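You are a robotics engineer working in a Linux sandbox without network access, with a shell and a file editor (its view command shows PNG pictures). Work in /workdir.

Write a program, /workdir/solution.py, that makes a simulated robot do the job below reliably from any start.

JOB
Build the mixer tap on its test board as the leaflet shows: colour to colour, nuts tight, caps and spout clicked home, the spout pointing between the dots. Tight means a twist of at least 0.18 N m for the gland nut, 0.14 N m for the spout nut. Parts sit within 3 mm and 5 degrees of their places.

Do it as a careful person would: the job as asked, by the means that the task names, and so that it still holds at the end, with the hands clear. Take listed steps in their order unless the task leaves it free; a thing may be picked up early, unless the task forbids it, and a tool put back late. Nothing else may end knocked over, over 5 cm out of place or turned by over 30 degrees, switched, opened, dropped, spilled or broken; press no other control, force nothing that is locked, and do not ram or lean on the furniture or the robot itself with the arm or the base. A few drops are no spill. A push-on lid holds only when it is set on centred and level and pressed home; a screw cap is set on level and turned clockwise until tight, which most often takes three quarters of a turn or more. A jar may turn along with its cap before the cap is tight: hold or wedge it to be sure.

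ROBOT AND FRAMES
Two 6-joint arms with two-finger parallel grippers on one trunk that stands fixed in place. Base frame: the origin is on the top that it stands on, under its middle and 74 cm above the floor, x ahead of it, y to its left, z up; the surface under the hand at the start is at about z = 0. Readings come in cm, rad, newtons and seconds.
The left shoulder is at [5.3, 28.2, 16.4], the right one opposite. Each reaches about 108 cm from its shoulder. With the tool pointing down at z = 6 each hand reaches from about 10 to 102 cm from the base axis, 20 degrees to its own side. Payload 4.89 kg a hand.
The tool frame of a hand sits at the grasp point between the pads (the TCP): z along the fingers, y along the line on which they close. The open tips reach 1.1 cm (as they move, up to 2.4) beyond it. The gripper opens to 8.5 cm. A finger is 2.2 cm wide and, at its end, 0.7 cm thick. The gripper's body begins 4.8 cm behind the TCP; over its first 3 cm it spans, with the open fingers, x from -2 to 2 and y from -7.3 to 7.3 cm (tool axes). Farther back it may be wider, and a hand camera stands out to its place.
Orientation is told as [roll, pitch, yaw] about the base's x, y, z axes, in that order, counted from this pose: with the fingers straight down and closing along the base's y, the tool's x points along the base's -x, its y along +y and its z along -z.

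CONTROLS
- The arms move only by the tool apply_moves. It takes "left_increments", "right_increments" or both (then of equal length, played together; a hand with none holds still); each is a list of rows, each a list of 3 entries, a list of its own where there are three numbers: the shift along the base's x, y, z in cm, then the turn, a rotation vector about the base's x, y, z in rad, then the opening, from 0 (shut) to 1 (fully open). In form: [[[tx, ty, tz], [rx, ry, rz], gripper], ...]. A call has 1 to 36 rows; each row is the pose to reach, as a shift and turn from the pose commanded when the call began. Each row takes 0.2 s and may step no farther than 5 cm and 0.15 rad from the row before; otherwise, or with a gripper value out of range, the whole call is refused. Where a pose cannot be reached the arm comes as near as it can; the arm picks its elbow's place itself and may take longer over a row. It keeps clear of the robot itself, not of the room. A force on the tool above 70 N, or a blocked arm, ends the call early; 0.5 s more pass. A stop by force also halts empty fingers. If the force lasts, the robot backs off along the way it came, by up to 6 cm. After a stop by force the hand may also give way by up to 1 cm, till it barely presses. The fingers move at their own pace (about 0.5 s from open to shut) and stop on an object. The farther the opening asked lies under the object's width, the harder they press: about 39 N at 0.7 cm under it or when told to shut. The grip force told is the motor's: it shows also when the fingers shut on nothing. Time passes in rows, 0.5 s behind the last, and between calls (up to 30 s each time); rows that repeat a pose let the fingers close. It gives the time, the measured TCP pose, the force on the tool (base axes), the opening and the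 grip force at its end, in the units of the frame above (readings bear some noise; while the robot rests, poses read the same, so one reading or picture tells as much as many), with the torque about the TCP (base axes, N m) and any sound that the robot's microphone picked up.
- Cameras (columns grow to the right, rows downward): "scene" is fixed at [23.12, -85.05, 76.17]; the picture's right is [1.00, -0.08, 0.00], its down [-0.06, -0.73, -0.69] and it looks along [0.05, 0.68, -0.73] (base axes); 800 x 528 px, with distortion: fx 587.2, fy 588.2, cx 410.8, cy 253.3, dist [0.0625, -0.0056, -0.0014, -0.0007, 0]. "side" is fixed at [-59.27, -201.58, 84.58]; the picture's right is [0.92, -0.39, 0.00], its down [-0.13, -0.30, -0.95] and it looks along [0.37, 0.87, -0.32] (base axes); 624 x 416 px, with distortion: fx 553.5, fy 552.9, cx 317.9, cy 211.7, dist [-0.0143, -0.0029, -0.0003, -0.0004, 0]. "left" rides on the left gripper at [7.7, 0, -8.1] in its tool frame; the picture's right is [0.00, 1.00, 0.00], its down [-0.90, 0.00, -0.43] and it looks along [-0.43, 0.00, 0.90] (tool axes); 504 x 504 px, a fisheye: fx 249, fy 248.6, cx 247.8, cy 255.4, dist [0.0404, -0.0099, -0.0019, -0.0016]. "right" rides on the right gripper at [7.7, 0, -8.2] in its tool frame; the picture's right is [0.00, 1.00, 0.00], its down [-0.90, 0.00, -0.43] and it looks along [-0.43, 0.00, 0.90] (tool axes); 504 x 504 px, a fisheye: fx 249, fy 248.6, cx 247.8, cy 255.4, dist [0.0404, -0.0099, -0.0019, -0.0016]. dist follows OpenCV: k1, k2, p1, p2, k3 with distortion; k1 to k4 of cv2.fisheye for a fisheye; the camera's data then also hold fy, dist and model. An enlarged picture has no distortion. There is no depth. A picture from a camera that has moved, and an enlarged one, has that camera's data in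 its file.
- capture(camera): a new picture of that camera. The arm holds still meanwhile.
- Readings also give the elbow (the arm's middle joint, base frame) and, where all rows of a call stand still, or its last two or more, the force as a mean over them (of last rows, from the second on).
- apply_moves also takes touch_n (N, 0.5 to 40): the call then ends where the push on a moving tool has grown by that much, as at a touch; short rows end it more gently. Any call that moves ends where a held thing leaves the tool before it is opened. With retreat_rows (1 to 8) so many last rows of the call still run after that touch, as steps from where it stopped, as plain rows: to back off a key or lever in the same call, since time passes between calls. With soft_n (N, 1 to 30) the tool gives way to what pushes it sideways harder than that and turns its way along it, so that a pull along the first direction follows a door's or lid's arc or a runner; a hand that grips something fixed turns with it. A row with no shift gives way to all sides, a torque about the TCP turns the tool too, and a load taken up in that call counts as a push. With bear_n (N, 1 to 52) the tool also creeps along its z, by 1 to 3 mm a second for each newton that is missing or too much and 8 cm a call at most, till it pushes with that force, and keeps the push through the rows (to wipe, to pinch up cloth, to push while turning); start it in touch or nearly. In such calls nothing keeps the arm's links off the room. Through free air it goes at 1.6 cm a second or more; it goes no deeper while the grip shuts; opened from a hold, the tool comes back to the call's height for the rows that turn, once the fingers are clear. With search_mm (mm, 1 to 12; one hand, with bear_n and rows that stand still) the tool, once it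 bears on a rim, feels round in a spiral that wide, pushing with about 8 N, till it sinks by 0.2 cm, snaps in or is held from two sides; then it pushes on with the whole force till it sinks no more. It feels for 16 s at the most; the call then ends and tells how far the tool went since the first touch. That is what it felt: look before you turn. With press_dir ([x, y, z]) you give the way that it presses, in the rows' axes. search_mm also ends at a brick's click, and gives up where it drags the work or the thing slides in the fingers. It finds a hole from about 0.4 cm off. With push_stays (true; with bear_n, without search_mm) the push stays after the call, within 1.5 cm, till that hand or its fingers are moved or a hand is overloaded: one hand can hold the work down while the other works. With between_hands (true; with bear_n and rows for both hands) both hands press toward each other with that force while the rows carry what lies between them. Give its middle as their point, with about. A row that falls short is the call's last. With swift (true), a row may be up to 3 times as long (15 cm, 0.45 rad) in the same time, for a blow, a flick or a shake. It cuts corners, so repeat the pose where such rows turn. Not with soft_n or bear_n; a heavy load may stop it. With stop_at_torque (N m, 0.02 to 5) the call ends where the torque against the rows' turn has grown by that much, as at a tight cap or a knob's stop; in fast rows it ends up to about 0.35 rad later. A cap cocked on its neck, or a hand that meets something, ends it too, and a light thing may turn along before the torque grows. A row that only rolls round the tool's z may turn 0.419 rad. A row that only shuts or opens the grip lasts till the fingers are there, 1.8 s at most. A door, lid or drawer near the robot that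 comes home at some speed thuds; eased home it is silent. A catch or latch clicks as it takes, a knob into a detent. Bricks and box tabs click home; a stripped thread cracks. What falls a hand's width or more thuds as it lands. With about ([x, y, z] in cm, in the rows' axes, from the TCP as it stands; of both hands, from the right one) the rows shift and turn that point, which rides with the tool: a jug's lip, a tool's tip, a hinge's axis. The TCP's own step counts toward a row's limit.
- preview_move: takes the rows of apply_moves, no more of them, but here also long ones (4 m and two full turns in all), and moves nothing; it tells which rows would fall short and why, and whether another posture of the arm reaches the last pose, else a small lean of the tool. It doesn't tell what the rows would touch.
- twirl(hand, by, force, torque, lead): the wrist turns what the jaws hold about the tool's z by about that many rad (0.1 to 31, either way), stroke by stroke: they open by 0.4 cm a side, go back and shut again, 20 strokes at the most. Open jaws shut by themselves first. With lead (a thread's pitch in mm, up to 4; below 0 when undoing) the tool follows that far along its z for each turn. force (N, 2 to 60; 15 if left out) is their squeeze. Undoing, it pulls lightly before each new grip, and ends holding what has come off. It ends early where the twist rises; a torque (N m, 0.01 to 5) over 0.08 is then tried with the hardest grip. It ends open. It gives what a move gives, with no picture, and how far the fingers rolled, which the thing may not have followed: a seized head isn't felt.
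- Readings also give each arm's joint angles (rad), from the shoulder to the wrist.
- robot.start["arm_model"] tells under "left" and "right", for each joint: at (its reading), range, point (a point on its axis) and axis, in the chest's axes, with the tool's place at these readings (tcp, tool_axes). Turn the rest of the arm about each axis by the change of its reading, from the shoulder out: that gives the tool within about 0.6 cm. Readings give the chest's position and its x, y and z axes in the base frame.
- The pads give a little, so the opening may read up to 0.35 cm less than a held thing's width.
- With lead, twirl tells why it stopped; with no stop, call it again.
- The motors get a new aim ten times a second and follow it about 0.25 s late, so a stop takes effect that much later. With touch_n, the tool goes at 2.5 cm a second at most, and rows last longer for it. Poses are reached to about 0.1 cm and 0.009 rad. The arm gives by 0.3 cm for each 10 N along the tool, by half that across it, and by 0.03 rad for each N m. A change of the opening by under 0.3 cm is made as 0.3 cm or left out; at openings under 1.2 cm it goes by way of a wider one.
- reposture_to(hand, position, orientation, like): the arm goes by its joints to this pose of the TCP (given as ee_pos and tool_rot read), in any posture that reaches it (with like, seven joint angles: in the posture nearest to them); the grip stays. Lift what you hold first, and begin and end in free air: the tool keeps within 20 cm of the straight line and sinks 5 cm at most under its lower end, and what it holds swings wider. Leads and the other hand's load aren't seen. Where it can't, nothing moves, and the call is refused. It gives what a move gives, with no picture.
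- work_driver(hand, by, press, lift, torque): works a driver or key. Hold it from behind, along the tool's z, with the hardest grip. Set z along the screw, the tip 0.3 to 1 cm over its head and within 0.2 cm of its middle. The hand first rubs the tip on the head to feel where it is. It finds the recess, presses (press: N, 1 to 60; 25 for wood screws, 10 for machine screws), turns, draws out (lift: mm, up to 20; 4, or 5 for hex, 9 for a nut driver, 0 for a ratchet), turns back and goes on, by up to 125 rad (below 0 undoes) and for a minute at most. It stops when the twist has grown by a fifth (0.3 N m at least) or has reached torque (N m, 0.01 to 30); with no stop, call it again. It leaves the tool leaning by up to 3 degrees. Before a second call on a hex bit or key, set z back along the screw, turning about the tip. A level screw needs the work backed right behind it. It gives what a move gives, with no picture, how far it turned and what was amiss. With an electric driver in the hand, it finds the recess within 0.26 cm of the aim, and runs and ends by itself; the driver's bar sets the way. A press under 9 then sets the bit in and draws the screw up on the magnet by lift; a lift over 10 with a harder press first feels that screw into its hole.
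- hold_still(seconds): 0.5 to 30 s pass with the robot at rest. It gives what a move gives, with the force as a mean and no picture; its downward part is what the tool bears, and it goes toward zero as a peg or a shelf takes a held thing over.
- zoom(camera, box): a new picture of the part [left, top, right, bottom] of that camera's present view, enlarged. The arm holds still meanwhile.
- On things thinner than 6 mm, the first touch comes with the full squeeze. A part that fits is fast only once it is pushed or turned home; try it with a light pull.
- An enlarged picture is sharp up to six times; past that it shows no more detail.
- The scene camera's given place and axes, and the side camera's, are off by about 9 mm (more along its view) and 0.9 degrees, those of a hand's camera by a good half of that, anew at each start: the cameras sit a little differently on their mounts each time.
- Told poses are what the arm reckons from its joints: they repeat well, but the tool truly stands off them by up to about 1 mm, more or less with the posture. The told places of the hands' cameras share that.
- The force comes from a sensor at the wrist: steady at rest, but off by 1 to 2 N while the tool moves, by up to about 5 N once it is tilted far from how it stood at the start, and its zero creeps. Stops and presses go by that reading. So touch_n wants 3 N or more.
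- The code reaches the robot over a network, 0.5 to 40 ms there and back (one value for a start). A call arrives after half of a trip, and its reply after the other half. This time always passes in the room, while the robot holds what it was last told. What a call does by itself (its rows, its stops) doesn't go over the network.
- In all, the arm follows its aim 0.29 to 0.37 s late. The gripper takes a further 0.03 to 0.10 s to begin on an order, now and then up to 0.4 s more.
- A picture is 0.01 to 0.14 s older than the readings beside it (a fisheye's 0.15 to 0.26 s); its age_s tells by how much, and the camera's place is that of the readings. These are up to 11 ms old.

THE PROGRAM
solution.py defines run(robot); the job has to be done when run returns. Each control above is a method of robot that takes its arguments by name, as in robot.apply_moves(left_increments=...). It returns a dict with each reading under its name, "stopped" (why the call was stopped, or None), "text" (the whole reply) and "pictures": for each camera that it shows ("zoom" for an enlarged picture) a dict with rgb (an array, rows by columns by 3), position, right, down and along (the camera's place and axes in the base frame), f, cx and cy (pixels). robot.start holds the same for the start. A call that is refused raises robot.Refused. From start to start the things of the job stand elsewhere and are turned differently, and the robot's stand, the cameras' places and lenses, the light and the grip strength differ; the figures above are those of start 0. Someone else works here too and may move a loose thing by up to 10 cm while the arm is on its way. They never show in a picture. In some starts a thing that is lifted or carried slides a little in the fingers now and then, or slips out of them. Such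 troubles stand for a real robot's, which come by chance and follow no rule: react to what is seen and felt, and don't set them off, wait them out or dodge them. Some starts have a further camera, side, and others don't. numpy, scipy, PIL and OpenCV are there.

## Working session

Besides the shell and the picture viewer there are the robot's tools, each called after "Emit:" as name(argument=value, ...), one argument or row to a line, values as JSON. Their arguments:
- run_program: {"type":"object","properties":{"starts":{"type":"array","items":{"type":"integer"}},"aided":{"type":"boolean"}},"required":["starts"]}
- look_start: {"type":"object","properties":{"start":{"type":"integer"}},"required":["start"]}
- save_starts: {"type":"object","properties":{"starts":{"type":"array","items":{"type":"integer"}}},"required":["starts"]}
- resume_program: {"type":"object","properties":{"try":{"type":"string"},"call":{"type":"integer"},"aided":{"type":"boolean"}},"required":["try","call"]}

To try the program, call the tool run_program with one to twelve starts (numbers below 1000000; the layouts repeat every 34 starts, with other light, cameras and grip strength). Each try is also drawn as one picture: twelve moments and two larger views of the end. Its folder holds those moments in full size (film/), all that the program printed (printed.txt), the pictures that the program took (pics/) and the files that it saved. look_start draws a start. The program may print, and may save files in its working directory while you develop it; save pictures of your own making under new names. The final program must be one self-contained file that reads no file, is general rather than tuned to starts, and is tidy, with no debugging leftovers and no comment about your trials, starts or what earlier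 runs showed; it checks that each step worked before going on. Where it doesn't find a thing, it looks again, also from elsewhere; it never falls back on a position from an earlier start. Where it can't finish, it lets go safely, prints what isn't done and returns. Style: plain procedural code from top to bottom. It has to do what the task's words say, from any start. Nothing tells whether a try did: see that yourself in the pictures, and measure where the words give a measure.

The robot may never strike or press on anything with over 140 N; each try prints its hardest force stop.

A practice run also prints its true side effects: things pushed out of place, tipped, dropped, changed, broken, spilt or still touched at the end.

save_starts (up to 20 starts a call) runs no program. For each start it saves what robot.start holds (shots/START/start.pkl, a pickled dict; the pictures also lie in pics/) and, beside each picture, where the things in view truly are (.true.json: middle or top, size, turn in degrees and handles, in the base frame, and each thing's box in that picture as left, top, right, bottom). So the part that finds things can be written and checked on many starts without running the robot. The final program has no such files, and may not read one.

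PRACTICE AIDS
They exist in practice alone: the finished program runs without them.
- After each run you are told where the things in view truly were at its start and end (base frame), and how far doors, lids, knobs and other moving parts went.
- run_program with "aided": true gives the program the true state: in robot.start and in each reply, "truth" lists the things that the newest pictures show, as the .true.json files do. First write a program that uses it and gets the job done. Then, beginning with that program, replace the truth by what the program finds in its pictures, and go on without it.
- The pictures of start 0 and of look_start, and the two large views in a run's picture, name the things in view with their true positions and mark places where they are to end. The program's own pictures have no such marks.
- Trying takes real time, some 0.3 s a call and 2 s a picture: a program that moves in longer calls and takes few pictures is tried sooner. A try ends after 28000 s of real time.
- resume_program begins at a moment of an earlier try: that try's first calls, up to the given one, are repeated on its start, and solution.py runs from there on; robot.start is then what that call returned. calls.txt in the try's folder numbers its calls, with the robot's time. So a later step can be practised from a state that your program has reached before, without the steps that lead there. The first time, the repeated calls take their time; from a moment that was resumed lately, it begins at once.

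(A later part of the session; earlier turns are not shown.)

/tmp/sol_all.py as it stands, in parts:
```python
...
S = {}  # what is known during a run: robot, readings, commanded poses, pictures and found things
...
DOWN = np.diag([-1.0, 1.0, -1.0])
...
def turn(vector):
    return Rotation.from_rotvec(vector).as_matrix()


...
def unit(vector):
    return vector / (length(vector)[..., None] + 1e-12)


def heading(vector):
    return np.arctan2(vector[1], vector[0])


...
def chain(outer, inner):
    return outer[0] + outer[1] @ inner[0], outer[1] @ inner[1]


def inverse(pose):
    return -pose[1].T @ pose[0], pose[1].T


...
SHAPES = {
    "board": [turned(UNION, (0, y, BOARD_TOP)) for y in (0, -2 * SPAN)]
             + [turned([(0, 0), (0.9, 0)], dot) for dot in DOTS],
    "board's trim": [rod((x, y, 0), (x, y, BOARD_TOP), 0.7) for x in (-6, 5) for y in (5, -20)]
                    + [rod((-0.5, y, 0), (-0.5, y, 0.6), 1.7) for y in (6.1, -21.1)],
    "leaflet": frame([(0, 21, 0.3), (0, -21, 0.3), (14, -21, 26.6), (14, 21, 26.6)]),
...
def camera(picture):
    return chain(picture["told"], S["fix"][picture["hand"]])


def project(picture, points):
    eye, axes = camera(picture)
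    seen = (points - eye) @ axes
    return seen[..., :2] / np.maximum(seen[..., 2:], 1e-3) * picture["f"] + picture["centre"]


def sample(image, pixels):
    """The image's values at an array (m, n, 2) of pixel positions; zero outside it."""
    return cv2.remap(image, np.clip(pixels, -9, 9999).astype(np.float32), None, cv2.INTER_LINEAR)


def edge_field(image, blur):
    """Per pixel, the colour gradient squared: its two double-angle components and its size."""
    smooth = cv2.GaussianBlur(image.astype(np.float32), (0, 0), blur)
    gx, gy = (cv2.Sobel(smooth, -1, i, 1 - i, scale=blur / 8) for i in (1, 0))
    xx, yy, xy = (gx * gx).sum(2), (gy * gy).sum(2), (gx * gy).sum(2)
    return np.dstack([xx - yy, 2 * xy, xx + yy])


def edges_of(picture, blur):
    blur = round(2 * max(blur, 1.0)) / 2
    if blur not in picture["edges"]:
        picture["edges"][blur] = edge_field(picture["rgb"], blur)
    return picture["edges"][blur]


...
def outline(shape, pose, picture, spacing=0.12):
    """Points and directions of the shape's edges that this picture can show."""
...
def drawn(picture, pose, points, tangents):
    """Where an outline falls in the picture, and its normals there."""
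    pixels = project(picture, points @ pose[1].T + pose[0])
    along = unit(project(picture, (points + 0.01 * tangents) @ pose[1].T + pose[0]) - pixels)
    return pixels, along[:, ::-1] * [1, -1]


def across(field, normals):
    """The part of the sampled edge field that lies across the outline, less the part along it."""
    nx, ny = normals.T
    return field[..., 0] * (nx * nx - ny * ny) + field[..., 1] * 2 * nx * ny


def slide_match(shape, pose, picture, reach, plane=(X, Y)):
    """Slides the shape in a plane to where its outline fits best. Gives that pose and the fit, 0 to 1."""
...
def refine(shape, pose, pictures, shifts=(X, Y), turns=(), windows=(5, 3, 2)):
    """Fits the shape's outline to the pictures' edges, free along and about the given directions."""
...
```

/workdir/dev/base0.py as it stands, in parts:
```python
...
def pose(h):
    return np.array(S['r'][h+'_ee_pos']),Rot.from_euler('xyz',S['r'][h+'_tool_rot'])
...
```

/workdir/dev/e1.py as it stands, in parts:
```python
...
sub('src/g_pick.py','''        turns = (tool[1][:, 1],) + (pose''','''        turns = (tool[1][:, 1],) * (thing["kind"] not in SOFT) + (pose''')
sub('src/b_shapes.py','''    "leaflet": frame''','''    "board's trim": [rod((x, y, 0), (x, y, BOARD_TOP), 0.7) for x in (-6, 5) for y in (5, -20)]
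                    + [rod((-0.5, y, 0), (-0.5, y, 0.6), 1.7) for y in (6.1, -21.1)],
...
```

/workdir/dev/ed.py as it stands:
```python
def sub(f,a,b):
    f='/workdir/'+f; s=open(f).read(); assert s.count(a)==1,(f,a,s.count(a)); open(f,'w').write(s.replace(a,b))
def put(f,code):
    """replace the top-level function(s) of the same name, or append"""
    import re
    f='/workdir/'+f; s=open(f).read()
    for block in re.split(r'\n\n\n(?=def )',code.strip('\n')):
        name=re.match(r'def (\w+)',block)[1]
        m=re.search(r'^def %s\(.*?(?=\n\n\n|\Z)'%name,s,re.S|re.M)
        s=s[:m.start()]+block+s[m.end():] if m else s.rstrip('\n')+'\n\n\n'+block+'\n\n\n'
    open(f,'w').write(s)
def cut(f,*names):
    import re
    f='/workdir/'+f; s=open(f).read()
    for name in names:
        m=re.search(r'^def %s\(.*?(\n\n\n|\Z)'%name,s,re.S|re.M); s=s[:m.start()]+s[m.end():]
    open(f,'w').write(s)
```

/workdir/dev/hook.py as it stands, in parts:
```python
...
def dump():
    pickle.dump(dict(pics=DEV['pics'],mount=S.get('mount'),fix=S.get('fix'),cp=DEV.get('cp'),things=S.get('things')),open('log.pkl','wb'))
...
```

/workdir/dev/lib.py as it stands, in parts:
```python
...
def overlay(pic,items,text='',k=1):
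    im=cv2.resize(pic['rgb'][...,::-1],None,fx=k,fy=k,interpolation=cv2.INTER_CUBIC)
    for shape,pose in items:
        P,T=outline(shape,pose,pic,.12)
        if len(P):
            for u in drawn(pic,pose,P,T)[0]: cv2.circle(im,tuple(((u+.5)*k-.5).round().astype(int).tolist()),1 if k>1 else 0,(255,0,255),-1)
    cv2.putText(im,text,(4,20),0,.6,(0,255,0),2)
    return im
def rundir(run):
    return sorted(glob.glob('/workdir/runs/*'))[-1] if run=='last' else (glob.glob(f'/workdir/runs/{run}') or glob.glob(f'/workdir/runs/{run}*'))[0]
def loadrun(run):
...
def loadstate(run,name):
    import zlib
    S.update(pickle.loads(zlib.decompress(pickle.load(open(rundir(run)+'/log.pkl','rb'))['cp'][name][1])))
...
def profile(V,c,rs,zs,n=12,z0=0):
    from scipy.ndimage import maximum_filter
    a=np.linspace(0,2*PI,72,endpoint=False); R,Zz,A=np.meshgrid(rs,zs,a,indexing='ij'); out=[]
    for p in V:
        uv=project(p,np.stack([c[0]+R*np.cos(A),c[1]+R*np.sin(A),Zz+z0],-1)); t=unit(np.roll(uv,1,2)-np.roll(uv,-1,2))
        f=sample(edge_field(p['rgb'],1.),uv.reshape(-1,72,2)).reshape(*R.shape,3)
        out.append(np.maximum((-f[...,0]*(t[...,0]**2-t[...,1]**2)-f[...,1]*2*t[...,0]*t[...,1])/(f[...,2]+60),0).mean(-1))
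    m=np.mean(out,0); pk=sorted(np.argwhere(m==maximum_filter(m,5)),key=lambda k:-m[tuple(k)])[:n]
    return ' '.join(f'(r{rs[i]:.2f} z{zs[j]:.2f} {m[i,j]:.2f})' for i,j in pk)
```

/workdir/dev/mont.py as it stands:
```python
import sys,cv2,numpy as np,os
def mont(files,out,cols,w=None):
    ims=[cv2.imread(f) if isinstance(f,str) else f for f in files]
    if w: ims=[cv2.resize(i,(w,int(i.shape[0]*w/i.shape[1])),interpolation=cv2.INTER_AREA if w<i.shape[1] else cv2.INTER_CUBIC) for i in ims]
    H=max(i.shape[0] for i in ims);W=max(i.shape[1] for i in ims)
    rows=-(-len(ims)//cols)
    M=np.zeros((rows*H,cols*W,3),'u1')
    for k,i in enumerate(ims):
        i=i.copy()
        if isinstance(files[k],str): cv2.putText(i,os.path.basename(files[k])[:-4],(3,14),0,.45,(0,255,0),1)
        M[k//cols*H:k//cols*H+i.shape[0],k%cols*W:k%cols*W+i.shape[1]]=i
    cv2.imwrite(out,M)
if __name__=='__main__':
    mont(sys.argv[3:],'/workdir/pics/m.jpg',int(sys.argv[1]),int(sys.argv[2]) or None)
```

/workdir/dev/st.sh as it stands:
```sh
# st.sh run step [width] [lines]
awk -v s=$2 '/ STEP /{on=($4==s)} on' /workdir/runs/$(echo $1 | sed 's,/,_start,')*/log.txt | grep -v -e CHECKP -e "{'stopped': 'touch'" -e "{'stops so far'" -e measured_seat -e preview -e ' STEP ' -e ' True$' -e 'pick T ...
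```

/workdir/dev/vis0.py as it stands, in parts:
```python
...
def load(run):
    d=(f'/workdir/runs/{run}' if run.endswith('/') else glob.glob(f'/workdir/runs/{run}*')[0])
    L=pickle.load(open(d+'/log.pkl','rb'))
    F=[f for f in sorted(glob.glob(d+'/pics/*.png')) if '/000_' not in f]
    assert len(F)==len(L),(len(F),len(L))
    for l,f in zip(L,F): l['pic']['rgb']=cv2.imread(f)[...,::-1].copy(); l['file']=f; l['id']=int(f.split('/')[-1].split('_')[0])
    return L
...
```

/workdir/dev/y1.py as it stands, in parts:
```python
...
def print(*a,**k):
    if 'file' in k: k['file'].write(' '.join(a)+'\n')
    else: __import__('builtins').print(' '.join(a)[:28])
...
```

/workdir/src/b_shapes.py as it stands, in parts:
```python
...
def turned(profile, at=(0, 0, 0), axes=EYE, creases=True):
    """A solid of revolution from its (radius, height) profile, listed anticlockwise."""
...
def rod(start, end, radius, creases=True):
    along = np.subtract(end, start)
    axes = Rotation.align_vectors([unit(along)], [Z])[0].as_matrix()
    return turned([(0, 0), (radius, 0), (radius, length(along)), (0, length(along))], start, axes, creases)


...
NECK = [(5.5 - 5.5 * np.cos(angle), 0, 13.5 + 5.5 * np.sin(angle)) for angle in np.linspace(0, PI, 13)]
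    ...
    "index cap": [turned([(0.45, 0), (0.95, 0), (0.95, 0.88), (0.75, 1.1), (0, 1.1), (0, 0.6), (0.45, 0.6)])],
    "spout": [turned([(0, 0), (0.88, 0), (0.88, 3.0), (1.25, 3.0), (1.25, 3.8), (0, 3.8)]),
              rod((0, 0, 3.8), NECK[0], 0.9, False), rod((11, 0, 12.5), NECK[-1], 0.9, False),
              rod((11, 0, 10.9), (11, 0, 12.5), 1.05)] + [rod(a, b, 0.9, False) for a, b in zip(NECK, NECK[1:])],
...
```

```bash
cd /workdir; sh dev/st.sh 052/24 18 220 40
```

```text
[900 p194] choose (sspou(35.5,54.4 y-0 0.40) left (0 0 0 False) ([0.00 0.00 0.00] <0.0 0.0 0.0>))
[912 p197] measure (([35.98 54.44 0.30] <0.3 1.9 -0.1>) 0.56)
[920 p198] hold_seen (([-0.75 -0.03 15.02] d<-0.0 -1.1 0.2>) 0.47) nominal ([0.00 0.00 15.01] d<-0.0 1.9 0.1>) g 1.84 40.00
[920 p198] still_held True ([-0.75 -0.03 15.02] d<-0.0 -1.1 0.2>)
[925 p198]  push 23.48 10 -> 2.58 26.06:4 26.06:10 26.06:-0
[931 p198]  push 23.48 10 -> 2.58 26.06:4 26.06:9 26.06:-1
[937 p198]  push 23.48 10 -> 2.60 26.08:4 26.07:9 26.08:-0
[943 p198]  push 23.48 10 -> 2.58 26.06:4 26.06:9 26.06:-1
[949 p198]  push 23.48 10 -> 2.56 26.04:4 26.04:9 26.04:-0
[955 p198]  push 23.48 10 -> 2.58 26.06:4 26.06:10 26.06:-0
[961 p198]  push 23.48 10 -> 2.58 26.06:4 26.06:9 26.06:-0
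[967 p198]  push 23.48 10 -> 2.59 26.07:4 26.07:9 26.07:-0
[973 p198]  push 23.48 10 -> 2.60 26.08:4 26.08:9 26.08:-0
[979 p198]  push 23.48 10 -> 2.56 26.04:5 26.04:10 26.04:0
[985 p198]  push 23.48 10 -> 2.58 26.06:5 26.06:10 26.06:-1
[991 p198]  push 23.48 10 -> 2.60 26.08:4 26.08:9 26.08:-0
[997 p198]  push 23.48 10 -> 2.58 26.06:4 26.06:9 26.06:-0
[999 p198] !! set_on False
[1006 p198]  push 15.61 10 -> 0.23 15.85:2 15.84:8 15.84:-3
[1008 p198] put_back None
[1008 p198] !! deliver False
[1028 p205] look_round sspou(36.3,54.5 y-7 0.47)
[1030 p205] choose (sspou(36.3,54.5 y-7 0.47) left (0 0 0 False) ([0.00 0.00 0.00] <0.0 0.0 0.0>))
[1041 p208] measure (([35.96 54.41 0.30] <-10.1 1.6 -0.7>) 0.37)
[1049 p209] hold_seen (([-0.44 0.07 15.02] d<-0.0 -0.2 0.4>) 0.43) nominal ([0.00 0.00 15.01] d<0.0 1.6 0.7>) g 1.84 40.10
[1049 p209] still_held True ([-0.44 0.07 15.02] d<-0.0 -0.2 0.4>)
[1054 p209]  push 23.47 10 -> 2.17 25.64:5 25.64:9 25.64:-0
[1060 p209]  push 23.47 10 -> 2.18 25.65:4 25.65:9 25.65:0
[1066 p209]  push 23.47 10 -> 2.18 25.65:5 25.65:10 25.65:0
[1072 p209]  push 23.47 10 -> 2.16 25.63:4 25.63:9 25.63:-1
[1078 p209]  push 23.47 10 -> 2.16 25.62:5 25.62:10 25.63:0
[1084 p209]  push 23.47 10 -> 2.15 25.62:5 25.62:10 25.62:-0
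[1090 p209]  push 23.47 10 -> 2.17 25.64:5 25.64:10 25.64:-0
[1096 p209]  push 23.47 10 -> 2.19 25.65:4 25.66:9 25.66:-0
[1102 p209]  push 23.47 10 -> 2.18 25.65:5 25.65:9 25.65:0
[1116 p209]  push 23.47 10 -> -0.52 25.20:-1 24.92:-2 24.72:-2 24.43:-2 24.18:-2 23.93:-2 23.68:-2 23.40:-3 23.26:-2 22.97:-2 22.95:-2
[1122 p209]   l apply [31.74 10.06 22.62] F [-0.40 -5.40 26.30] g 1.84 {'heard': 'snap'}
[1123 p209]  push 21.19 56 -> 1.45 22.78:2 22.77:8 22.76:13 22.73:20 22.73:26 22.62:26 22.64:2
[1131 p211] measure (([31.51 9.93 8.17] <179.6 -1.2 -0.6>) 0.29)
[1131 p211] !! seated False
```

```bash
cd /workdir; sh dev/st.sh 052/21 18 200 30 | grep -v ' push 23'; for s in 25 26 27 28 31 32 33; do sh dev/st.sh 052/$s 18 200 30 | grep -e measure -e hold_seen -e 'push 23' | cut -c1-110; done; cd dev; cat show.py; python show.py 4 400 052_start24: 196 197 198 209 210 211 052_start21: 195 196
```

```text
[937 p192] choose (sspou(30.1,39.4 y1 0.59) left (0 0 0 False) ([0.00 0.00 0.00] <0.0 0.0 0.0>))
[950 p195] measure (([30.97 39.56 0.30] <1.0 12.1 0.8>) 0.51)
[958 p196] hold_seen (([0.97 0.01 14.77] d<-0.1 16.2 -0.9>) 0.45) nominal ([0.00 0.00 15.01] d<-0.0 12.1 -0.8>) g 1.83 44.80
[958 p196] still_held True ([0.97 0.01 14.77] d<-0.1 16.2 -0.9>)
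[963 p196]  push 22.90 10 -> 2.58 25.48:4 25.46:9 25.48:2
[969 p196]  push 22.90 10 -> 2.56 25.47:4 25.44:9 25.46:2
[975 p196]  push 22.90 10 -> 2.57 25.45:4 25.46:9 25.47:-1
[981 p196]  push 22.90 10 -> 2.61 25.49:4 25.48:9 25.51:2
[987 p196]  push 22.90 10 -> 2.63 25.50:4 25.51:9 25.53:-0
[993 p196]  push 22.90 10 -> 2.62 25.51:4 25.51:10 25.52:-0
[999 p196]  push 22.90 10 -> 2.58 25.48:4 25.47:8 25.48:-1
[1005 p196]  push 22.90 10 -> 2.54 25.45:4 25.43:9 25.44:-1
[1011 p196]  push 22.90 10 -> 2.64 25.52:4 25.52:10 25.54:-0
[1017 p196]  push 22.90 10 -> 2.64 25.53:4 25.51:9 25.54:2
[1023 p196]  push 22.90 10 -> 2.64 25.52:4 25.52:10 25.54:-1
[1029 p196]  push 22.90 10 -> 2.61 25.52:3 25.50:8 25.51:-1
[1035 p196]  push 22.90 10 -> 2.57 25.47:4 25.44:9 25.47:2
[1037 p196] !! set_on False
[1044 p196] put_back None
[1044 p196] !! deliver False
[1064 p203] look_round sspou(31.2,38.9 y-88 0.41)
[1066 p203] choose (sspou(31.2,38.9 y-88 0.41) left (0 0 0 False) ([0.00 0.00 0.00] <0.0 0.0 0.0>))
[1077 p206] measure (([31.00 39.56 0.30] <-89.6 1.8 -1.0>) 0.28)
[1077 p206] !! pick False 0.39
[1082 p208] look_round sspou(31.2,39.6 y-0 0.60)
[1084 p208] choose (sspou(31.2,39.6 y-0 0.60) left (0 0 0 False) ([0.00 0.00 0.00] <0.0 0.0 0.0>))
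[1095 p211] measure (([30.99 39.57 0.30] <-0.8 1.6 -0.0>) 0.61)
[1103 p212] hold_seen (([0.11 -0.03 15.01] d<0.0 2.0 0.2>) 0.55) nominal ([0.00 0.00 15.01] d<0.0 1.6 0.0>) g 1.83 44.30
[1103 p212] still_held True ([0.11 -0.03 15.01] d<0.0 2.0 0.2>)
[1111 p212]   l apply [26.88 -4.99 23.12] F [-0.90 4.00 26.40] g 1.83 {'heard': 'snap'}
[866 p183] measure (([35.99 49.46 0.30] <0.7 1.5 -0.1>) 0.60)
[874 p184] hold_seen (([0.03 0.05 15.01] d<-0.0 1.6 -0.1>) 0.47) nominal ([0.00 0.00 15.01] d<0.0 1.5 0.1>) g 
[892 p186] measure (([31.46 4.96 8.17] <-179.5 -0.1 0.2>) 0.58)
[1053 p192] measure (([25.97 34.50 0.30] <2.8 1.5 -0.2>) 0.53)
[1061 p193] hold_seen (([0.03 -0.01 15.01] d<0.0 1.6 0.2>) 0.48) nominal ([0.00 0.00 15.01] d<-0.0 1.5 0.2>) g
[1079 p195] measure (([21.49 -9.91 8.17] <180.0 -0.2 -0.1>) 0.61)
[1074 p211] measure (([36.02 59.53 0.30] <0.8 0.6 0.2>) 0.64)
[1082 p212] hold_seen (([0.07 0.02 15.01] d<-0.0 0.9 -0.2>) 0.58) nominal ([0.00 0.00 15.01] d<-0.0 0.6 -0.2>)
[1098 p214] measure (([31.56 15.00 8.17] <179.2 -0.5 0.1>) 0.57)
[899 p191] measure (([35.92 49.59 0.30] <-1.3 1.8 -0.1>) 0.58)
[907 p192] hold_seen (([0.06 0.01 15.01] d<0.0 2.0 0.1>) 0.51) nominal ([0.00 0.00 15.01] d<-0.0 1.8 0.1>) g 1
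[923 p194] measure (([31.51 4.97 8.17] <-176.9 0.0 0.3>) 0.58)
[1004 p189] measure (([35.99 39.47 0.30] <-1.0 1.6 -0.2>) 0.62)
[1012 p190] hold_seen (([-0.01 -0.02 15.01] d<-0.0 1.5 0.3>) 0.49) nominal ([0.00 0.00 15.01] d<0.0 1.6 0.2>) 
[1029 p192] measure (([31.41 -5.09 8.17] <-178.1 -0.2 0.4>) 0.58)
[948 p214] measure (([36.05 49.57 0.30] <-0.1 1.1 0.1>) 0.59)
[956 p215] hold_seen (([0.16 -0.06 15.01] d<-0.0 1.7 0.1>) 0.51) nominal ([0.00 0.00 15.01] d<-0.0 1.1 -0.1>) 
[973 p217] measure (([31.54 5.04 8.17] <-179.0 -0.4 0.2>) 0.56)
[881 p183] measure (([36.05 49.52 0.30] <-1.0 1.2 -0.2>) 0.63)
[889 p184] hold_seen (([0.20 -0.02 15.01] d<0.0 2.0 0.3>) 0.56) nominal ([0.00 0.00 15.01] d<-0.0 1.2 0.2>) g 
[906 p186] measure (([31.51 5.04 8.17] <-178.6 -0.7 0.2>) 0.60)
# show.py cols width run: ids... run: ids...   (id, a-b, suffix r = raw)
from lib import *
ims=[]
for a in sys.argv[3:]:
    if a.endswith(':'): name=a[:-1]; D=loadrun(name.replace('/','_start')); continue
    raw=a.endswith('r'); a=a.rstrip('r'); r=[int(x) for x in a.split('-')]
    for i in range(r[0],min(r[-1]+1,len(D['pics']))):
        p=D['pics'][i]; f=p['fits'][-1:]
        ims.append(overlay(p,[] if raw else [x[:2] for x in f],f"{name} p{i} [{p['call']}] {p['tag']} "+(f'{f[0][2]:.2f}' if f else '')))
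mont(ims,'/workdir/pics/m.jpg',int(sys.argv[1]),int(sys.argv[2]))
```

View /workdir/pics/m.jpg

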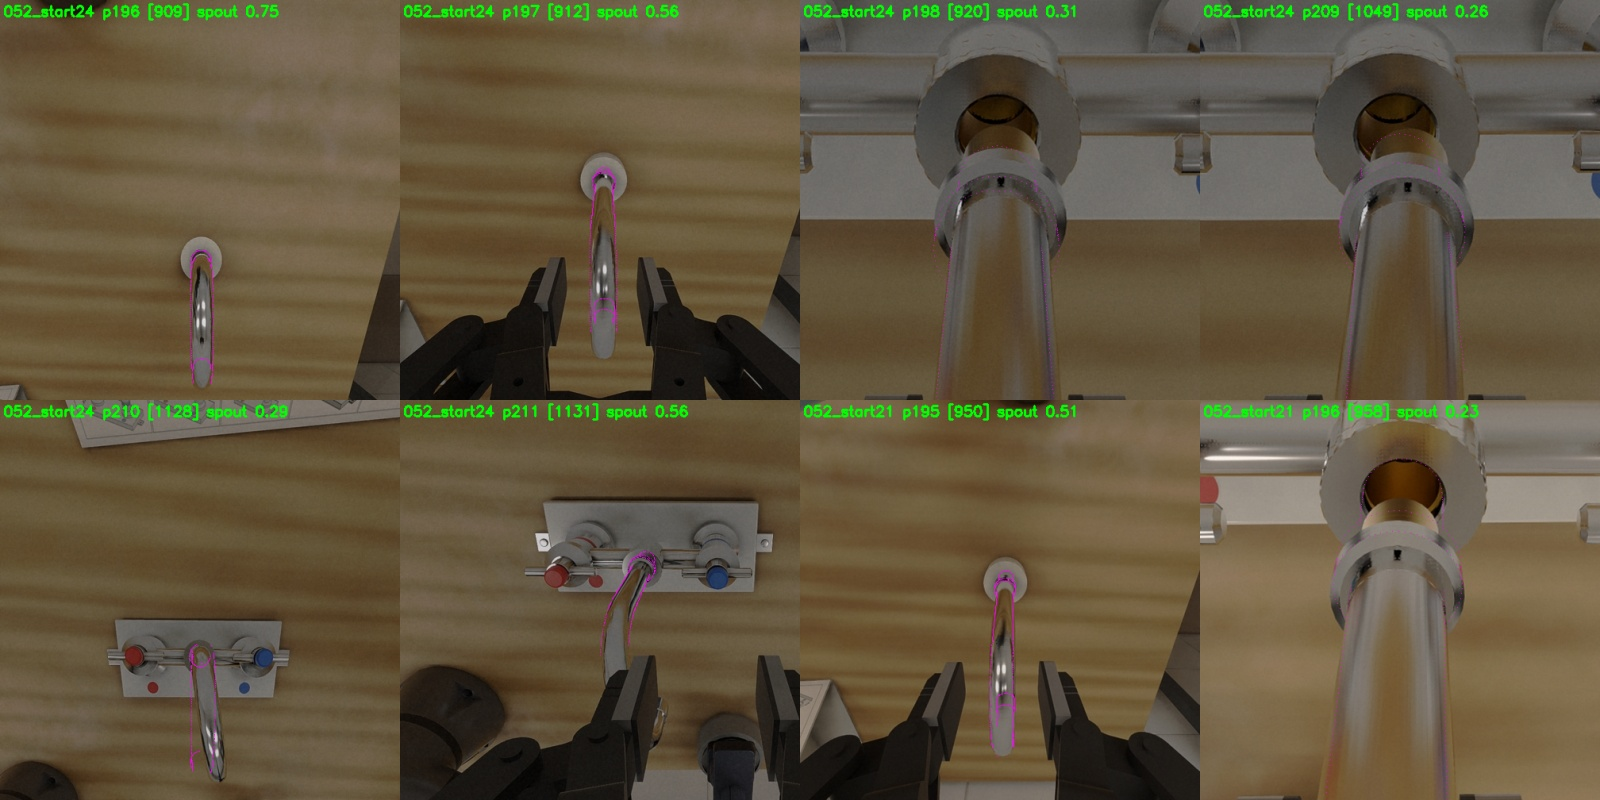

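```bash
cd /workdir; mkdir -p keep; sh dev/st.sh 052/24 18 170 100 | tail -n +41 | grep -v 'no travel' | head -24; cd dev; cat > t23.py <<'E'
from lib import *
import re,zlib
out=[]
for s in (21,24,25,26,27,28,31,32,33):
    D=loadrun(f'052_start{s}'); log=open(rundir(f'052_start{s}')+'/log.txt').read().split('STEP 18')[1]
    loadstate(f'052_start{s}','18')
    P=[dict(p,rgb=p['rgb']) for p in D['pics'] if p['tag']=='spout'][:30]
    out.append(dict(s=s,pics=P,log=log,state={k:v for k,v in S.items()}))
pickle.dump(out,open('/workdir/keep/spout.pkl','wb'))
ims=[]
for o in out:
    S.update(o['state'])
    for i in re.findall(r'p(\d+)\] hold_seen',o['log'])[:3]:
        p=[p for p in o['pics'] if p['i']==int(i)]
        if not p or (o['s'],int(i))==(21,196): continue
        p=p[0]; pose=chain(p['tool'],(np.array([0,0,15.01]),turn(.026*Y)@DOWN))
        im=overlay(p,[(SHAPES['spout'][:2],pose)],'',2); c=(project(p,pose[0]+3*pose[1][:,2])*2).astype(int)
        ims.append(cv2.convertScaleAbs(im[c[1]-260:c[1]+160,c[0]-210:c[0]+210],alpha=1.5))
mont(ims[:8],'/workdir/pics/m.jpg',4,420)
E
python t23.py
```

```text
[1131 p211] !! secure False
[1135 p212] look_round sspou(31.3,10.0 y-171 0.60)
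[1148 p212]  push 21.18 20 -> 2.08 23.23:5 23.23:13 23.26:18(7) 23.26:24(6) 23.26:-0
[1156 p214] measure (([31.51 9.93 8.17] <178.7 -1.9 -0.6>) 0.27)
[1156 p214] !! seated False
[1156 p214] !! secure False
[1162 p214] choose (sspou(31.5,10.2 y-180 0.60) right (0 0 0 False) ([0.00 0.00 0.00] <0.0 0.0 0.0>))
[1172 p216] look_round sspou(31.4,10.0 y-171 0.64)
[1174 p216] choose (sspou(31.4,10.0 y-171 0.64) right (0 0 0 False) ([0.00 0.00 0.00] <0.0 0.0 0.0>))
[1180 p218] !! pick False 0.00
[1184 p219] look_round sspou(31.4,9.9 y-171 0.62)
[1197 p219]  push 21.18 20 -> 2.01 23.19:7 23.19:11 23.19:17 23.19:22 23.19:2
[1205 p221] measure (([31.47 9.94 8.17] <178.9 -1.1 -0.6>) 0.22)
[1205 p221] !! seated False
[1205 p221] !! secure False
[1207 p221] choose (sspou(31.3,10.2 y-179 0.62) right (0 0 0 False) ([0.00 0.00 0.00] <0.0 0.0 0.0>))
[1214 p223] look_round sspou(31.3,10.0 y-171 0.63)
[1221 p223] choose (sspou(31.3,10.0 y-171 0.63) left (0 0 0 False) ([0.00 0.00 0.00] <0.0 0.0 0.0>))
[1257 p234] look_round None
[1427 p338] !! search False
[1427 p338] !! FAILED spout 0 None
```

View /workdir/pics/m.jpg

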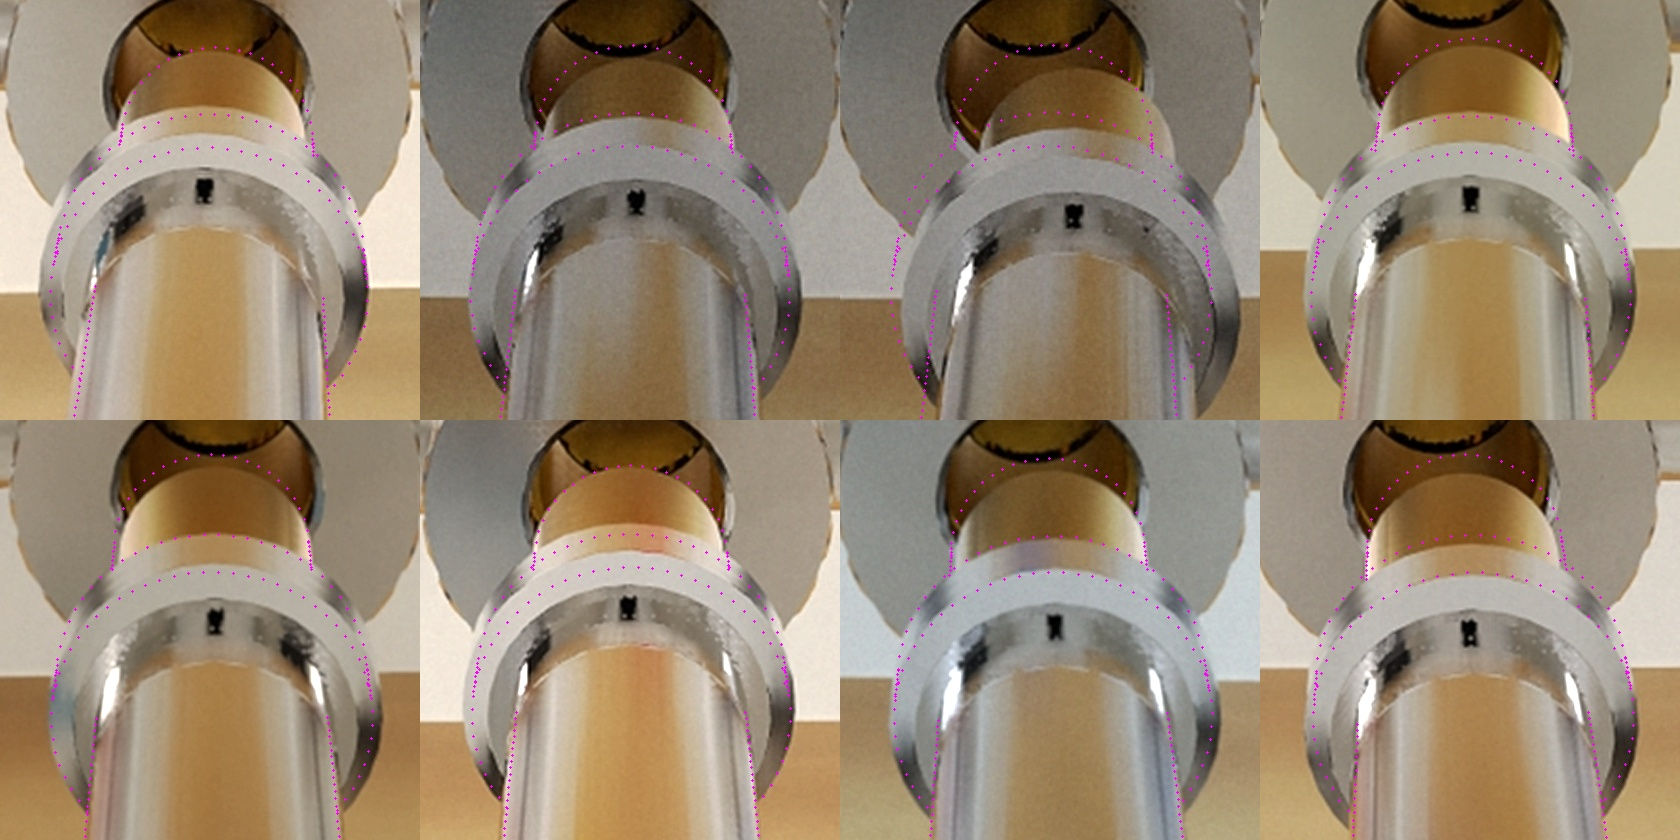

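```bash
cd /workdir/dev; cat > t23.py <<'E'
from lib import *
import re,zlib
from scipy.ndimage import maximum_filter
out=pickle.load(open('/workdir/keep/spout.pkl','rb'))
ims=[]
for o in out:
    S.update(o['state'])
    for i in re.findall(r'p(\d+)\] hold_seen',o['log'])[:3]:
        p=[p for p in o['pics'] if p['i']==int(i)]
        if not p or (o['s'],int(i))==(21,196): continue
        p=p[0]; pose=chain(p['tool'],(np.array([0,0,15.01]),turn(.026*Y)@DOWN))
        e=chain(inverse(pose),camera(p))[0]
        rs=np.arange(.7,1.5,.01); zs=np.arange(-1,7,.04); a=heading(e)+np.linspace(-1.3,1.3,40)
        best=None
        for dy in np.arange(-.15,.16,.02):
            R,Zz,A=np.meshgrid(rs,zs,a,indexing='ij')
            uv=project(p,np.stack([R*np.cos(A),R*np.sin(A)+dy,Zz],-1)@pose[1].T+pose[0]); t=unit(np.gradient(uv,axis=2))
            f=sample(edge_field(p['rgb'],1.),uv.reshape(-1,40,2)).reshape(*R.shape,3)
            m=np.maximum((-f[...,0]*(t[...,0]**2-t[...,1]**2)-f[...,1]*2*t[...,0]*t[...,1])/(f[...,2]+40),0).mean(-1)
            if best is None or m.max()>best[0].max(): best=m,dy
        m,dy=best
        pk=sorted(sorted(np.argwhere(m==maximum_filter(m,(21,11))),key=lambda k:-m[tuple(k)])[:6],key=lambda k:k[1])
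        print(o['s'],i,'%.2f'%dy,' '.join(f'(r{rs[i]:.2f} z{zs[j]:.2f} {m[i,j]:.2f})' for i,j in pk))
E
python t23.py
```

```text
21 212 -0.05 (r1.12 z-1.00 0.60) (r0.87 z0.08 0.77) (r0.77 z2.84 0.61) (r1.31 z3.00 0.64) (r1.31 z3.68 0.61) (r1.10 z3.80 0.71)
24 198 0.05 (r1.18 z-1.00 0.50) (r0.86 z0.36 0.75) (r1.06 z2.48 0.46) (r1.29 z3.24 0.57) (r0.87 z3.44 0.52) (r1.09 z4.08 0.64)
24 209 0.15 (r1.07 z2.80 0.44) (r0.78 z3.48 0.53) (r1.30 z3.52 0.57) (r1.30 z4.20 0.47) (r1.10 z4.40 0.69) (r0.82 z4.88 0.46)
25 184 -0.01 (r0.87 z0.16 0.79) (r1.32 z3.12 0.54) (r0.86 z3.24 0.55) (r1.31 z3.76 0.54) (r1.10 z3.88 0.61) (r0.92 z4.68 0.49)
26 193 0.03 (r1.08 z-1.00 0.67) (r0.86 z0.28 0.76) (r1.30 z3.12 0.54) (r0.80 z3.16 0.59) (r1.09 z3.92 0.66) (r0.91 z4.68 0.52)
27 212 -0.03 (r1.09 z-1.00 0.66) (r0.88 z0.08 0.83) (r1.31 z2.92 0.63) (r0.86 z3.08 0.66) (r1.31 z3.60 0.62) (r1.11 z3.76 0.78)
28 192 0.03 (r1.10 z-0.92 0.57) (r0.86 z0.28 0.74) (r0.78 z3.20 0.62) (r1.30 z3.20 0.50) (r1.29 z3.84 0.54) (r1.09 z4.04 0.62)
31 190 -0.03 (r1.13 z-1.00 0.55) (r0.85 z0.44 0.81) (r0.80 z3.40 0.59) (r1.32 z3.40 0.55) (r0.98 z3.84 0.57) (r1.09 z4.16 0.61)
32 215 -0.05 (r1.09 z-1.00 0.61) (r0.88 z-0.04 0.72) (r0.76 z2.72 0.58) (r1.33 z2.88 0.60) (r1.33 z3.56 0.64) (r1.12 z3.72 0.63)
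33 184 -0.01 (r1.17 z-1.00 0.59) (r0.86 z-0.28 0.88) (r0.79 z2.72 0.63) (r1.33 z2.80 0.61) (r1.33 z3.48 0.68) (r1.11 z3.60 0.66)
```

```bash
cd /workdir/dev; python - <<'E'
from ed import *
sub('src/b_shapes.py','''[turned([(0, 0), (0.88, 0), (0.88, 3.0), (1.25, 3.0), (1.25, 3.8), (0, 3.8)]),
              rod((0, 0, 3.8), NECK[0], 0.9, False)''','''[turned([(0, 0), (0.87, 0), (0.87, 2.95), (1.31, 2.95), (1.31, 3.62), (1.1, 3.7), (0, 3.7)]),
              rod((0, 0, 3.7), NECK[0], 0.9, False)''')
E
cat > t23.py <<'E'
from lib import *
import re,zlib
out=pickle.load(open('/workdir/keep/spout.pkl','rb'))
sh=SHAPES['spout']
def score(pose,p):
    P,T=outline(sh,pose,p); px,n=drawn(p,pose,P,T); f=sample(edges_of(p,1.),px[None]); return (across(f,n)/(f[...,2]+12)).mean()
for o in out:
    S.update(o['state']); P={p['i']:p for p in o['pics']}
    for i in re.findall(r'p(\d+)\] hold_seen',o['log'])[:3]:
        if int(i) not in P: continue
        p=P[int(i)]; pose=chain(p['tool'],(np.array([0,0,15.01]),turn(.026*Y)@DOWN))
        seen,fit=slide_match(sh[:2],pose,p,2,p['tool'][1].T)
        print(o['s'],i,'hold',chain(inverse(p['tool']),refine(sh[:2],seen,[p],p['tool'][1].T[:2])[0])[0],round(fit,2))
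    for i,x,y,z,yaw in re.findall(r'p(\d+)\] measure \(\(\[(\S+) (\S+) (\S+)\] <(\S+)',o['log'])[:4]:
        i=int(i); foot=np.array([x,y,z],float)
        if i not in P: continue
        ys=np.arange(-15,15,.3)+180*(foot[2]>1); r=[]
        for p in (P[i-1],P[i]):
            sc=[score((foot,turn(np.radians(a)*Z)@turn(.026*(foot[2]<1)*Y)),p) for a in ys]; k=np.argmax(sc)
            q=refine(sh,(foot,turn(np.radians(ys[k])*Z)@turn(.026*(foot[2]<1)*Y)),[p],(),(Z,))[0]
            r.append('%.1f %.2f ref %.1f'%(ys[k],sc[k],np.degrees(heading(q[1][:,0]))))
        q=refine(sh,q,[P[i-1],P[i]],(),(Z,X))[0]
        print(o['s'],i,'   yaw',yaw,'|',*r,Rotation.from_matrix(q[1]).as_euler('ZYX',degrees=True).round(1),sep='  ')
E
python t23.py
```

```text
21 196 hold [-0.096 -0.038 15.01 ] 0.63
21 212 hold [-0.016 -0.045 15.01 ] 0.75
21  195     yaw  1.0  |  0.0 0.69 ref -0.0  -0.3 0.57 ref -0.5  [-0.   1.5  0.1]
21  206     yaw  -89.6  |  0.0 0.65 ref -0.2  -0.3 0.51 ref -0.4  [-0.2  1.5  0.1]
21  211     yaw  -0.8  |  -0.3 0.62 ref -0.3  -0.6 0.60 ref -1.2  [-0.5  1.5 -0. ]
21  214     yaw  -180.0  |  179.7 0.58 ref 179.6  179.7 0.57 ref 179.6  [-179.9    0.     0.2]
24 198 hold [-0.115  0.034 15.01 ] 0.68
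24 209 hold [-0.208  0.17  15.01 ] 0.48
24  197     yaw  0.3  |  0.3 0.73 ref 0.3  0.6 0.56 ref 0.9  [ 0.3  1.5 -0.1]
24  208     yaw  -10.1  |  0.6 0.65 ref 1.1  -0.3 0.45 ref -0.2  [-0.9  1.5 -0.3]
24  211     yaw  179.6  |  189.3 0.55 ref -170.6  189.6 0.60 ref -170.4  [-170.3   -0.     0.2]
24  214     yaw  178.7  |  189.0 0.58 ref -171.5  189.3 0.54 ref -171.0  [-170.6   -0.     0.3]
25 184 hold [-0.048 -0.012 15.01 ] 0.66
25  183     yaw  0.7  |  0.0 0.63 ref 0.2  0.6 0.58 ref 1.0  [ 0.8  1.5 -0.1]
25  186     yaw  -179.5  |  179.4 0.58 ref 179.6  179.4 0.57 ref 179.6  [-180.     0.     0.2]
26 193 hold [-0.081  0.024 15.01 ] 0.66
26  192     yaw  2.8  |  2.7 0.59 ref 2.9  3.6 0.54 ref 3.7  [ 2.7  1.5 -0.2]
26  195     yaw  180.0  |  180.0 0.61 ref -179.5  179.7 0.64 ref 175.9  [177.7  -0.   -0.2]
27 212 hold [ 0.001 -0.011 15.01 ] 0.77
27  211     yaw  0.8  |  0.3 0.75 ref -0.1  0.0 0.62 ref 0.6  [0.9 1.5 0.2]
27  214     yaw  179.2  |  179.1 0.67 ref 178.9  176.4 0.58 ref -176.7  [-177.1   -0.     0.4]
28 192 hold [-0.103  0.023 15.01 ] 0.71
28  191     yaw  -1.3  |  -0.6 0.66 ref -1.5  -0.6 0.58 ref -0.8  [-1.4  1.5 -0.1]
28  194     yaw  -176.9  |  180.9 0.56 ref -179.1  181.8 0.62 ref -177.3  [-176.2   -0.     0.3]
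31 190 hold [-0.159 -0.004 15.01 ] 0.68
31  189     yaw  -1.0  |  -0.3 0.67 ref -1.4  -0.6 0.61 ref -0.5  [-1.   1.5 -0.2]
31  192     yaw  -178.1  |  179.7 0.62 ref 179.4  179.1 0.57 ref -179.8  [-177.7   -0.     0.5]
32 215 hold [ 0.043 -0.042 15.01 ] 0.71
32  214     yaw  -0.1  |  -0.6 0.73 ref -1.6  0.0 0.57 ref -0.2  [0.2 1.5 0.2]
32  217     yaw  -179.0  |  179.4 0.60 ref 179.3  179.1 0.58 ref -178.6  [-177.6   -0.     0.4]
33 184 hold [ 0.077 -0.015 15.01 ] 0.77
33  183     yaw  -1.0  |  0.3 0.73 ref 0.2  -0.3 0.61 ref -0.5  [-0.8  1.5 -0.2]
33  186     yaw  -178.6  |  180.6 0.62 ref -179.2  179.7 0.56 ref -178.0  [-176.6   -0.     0.4]
```

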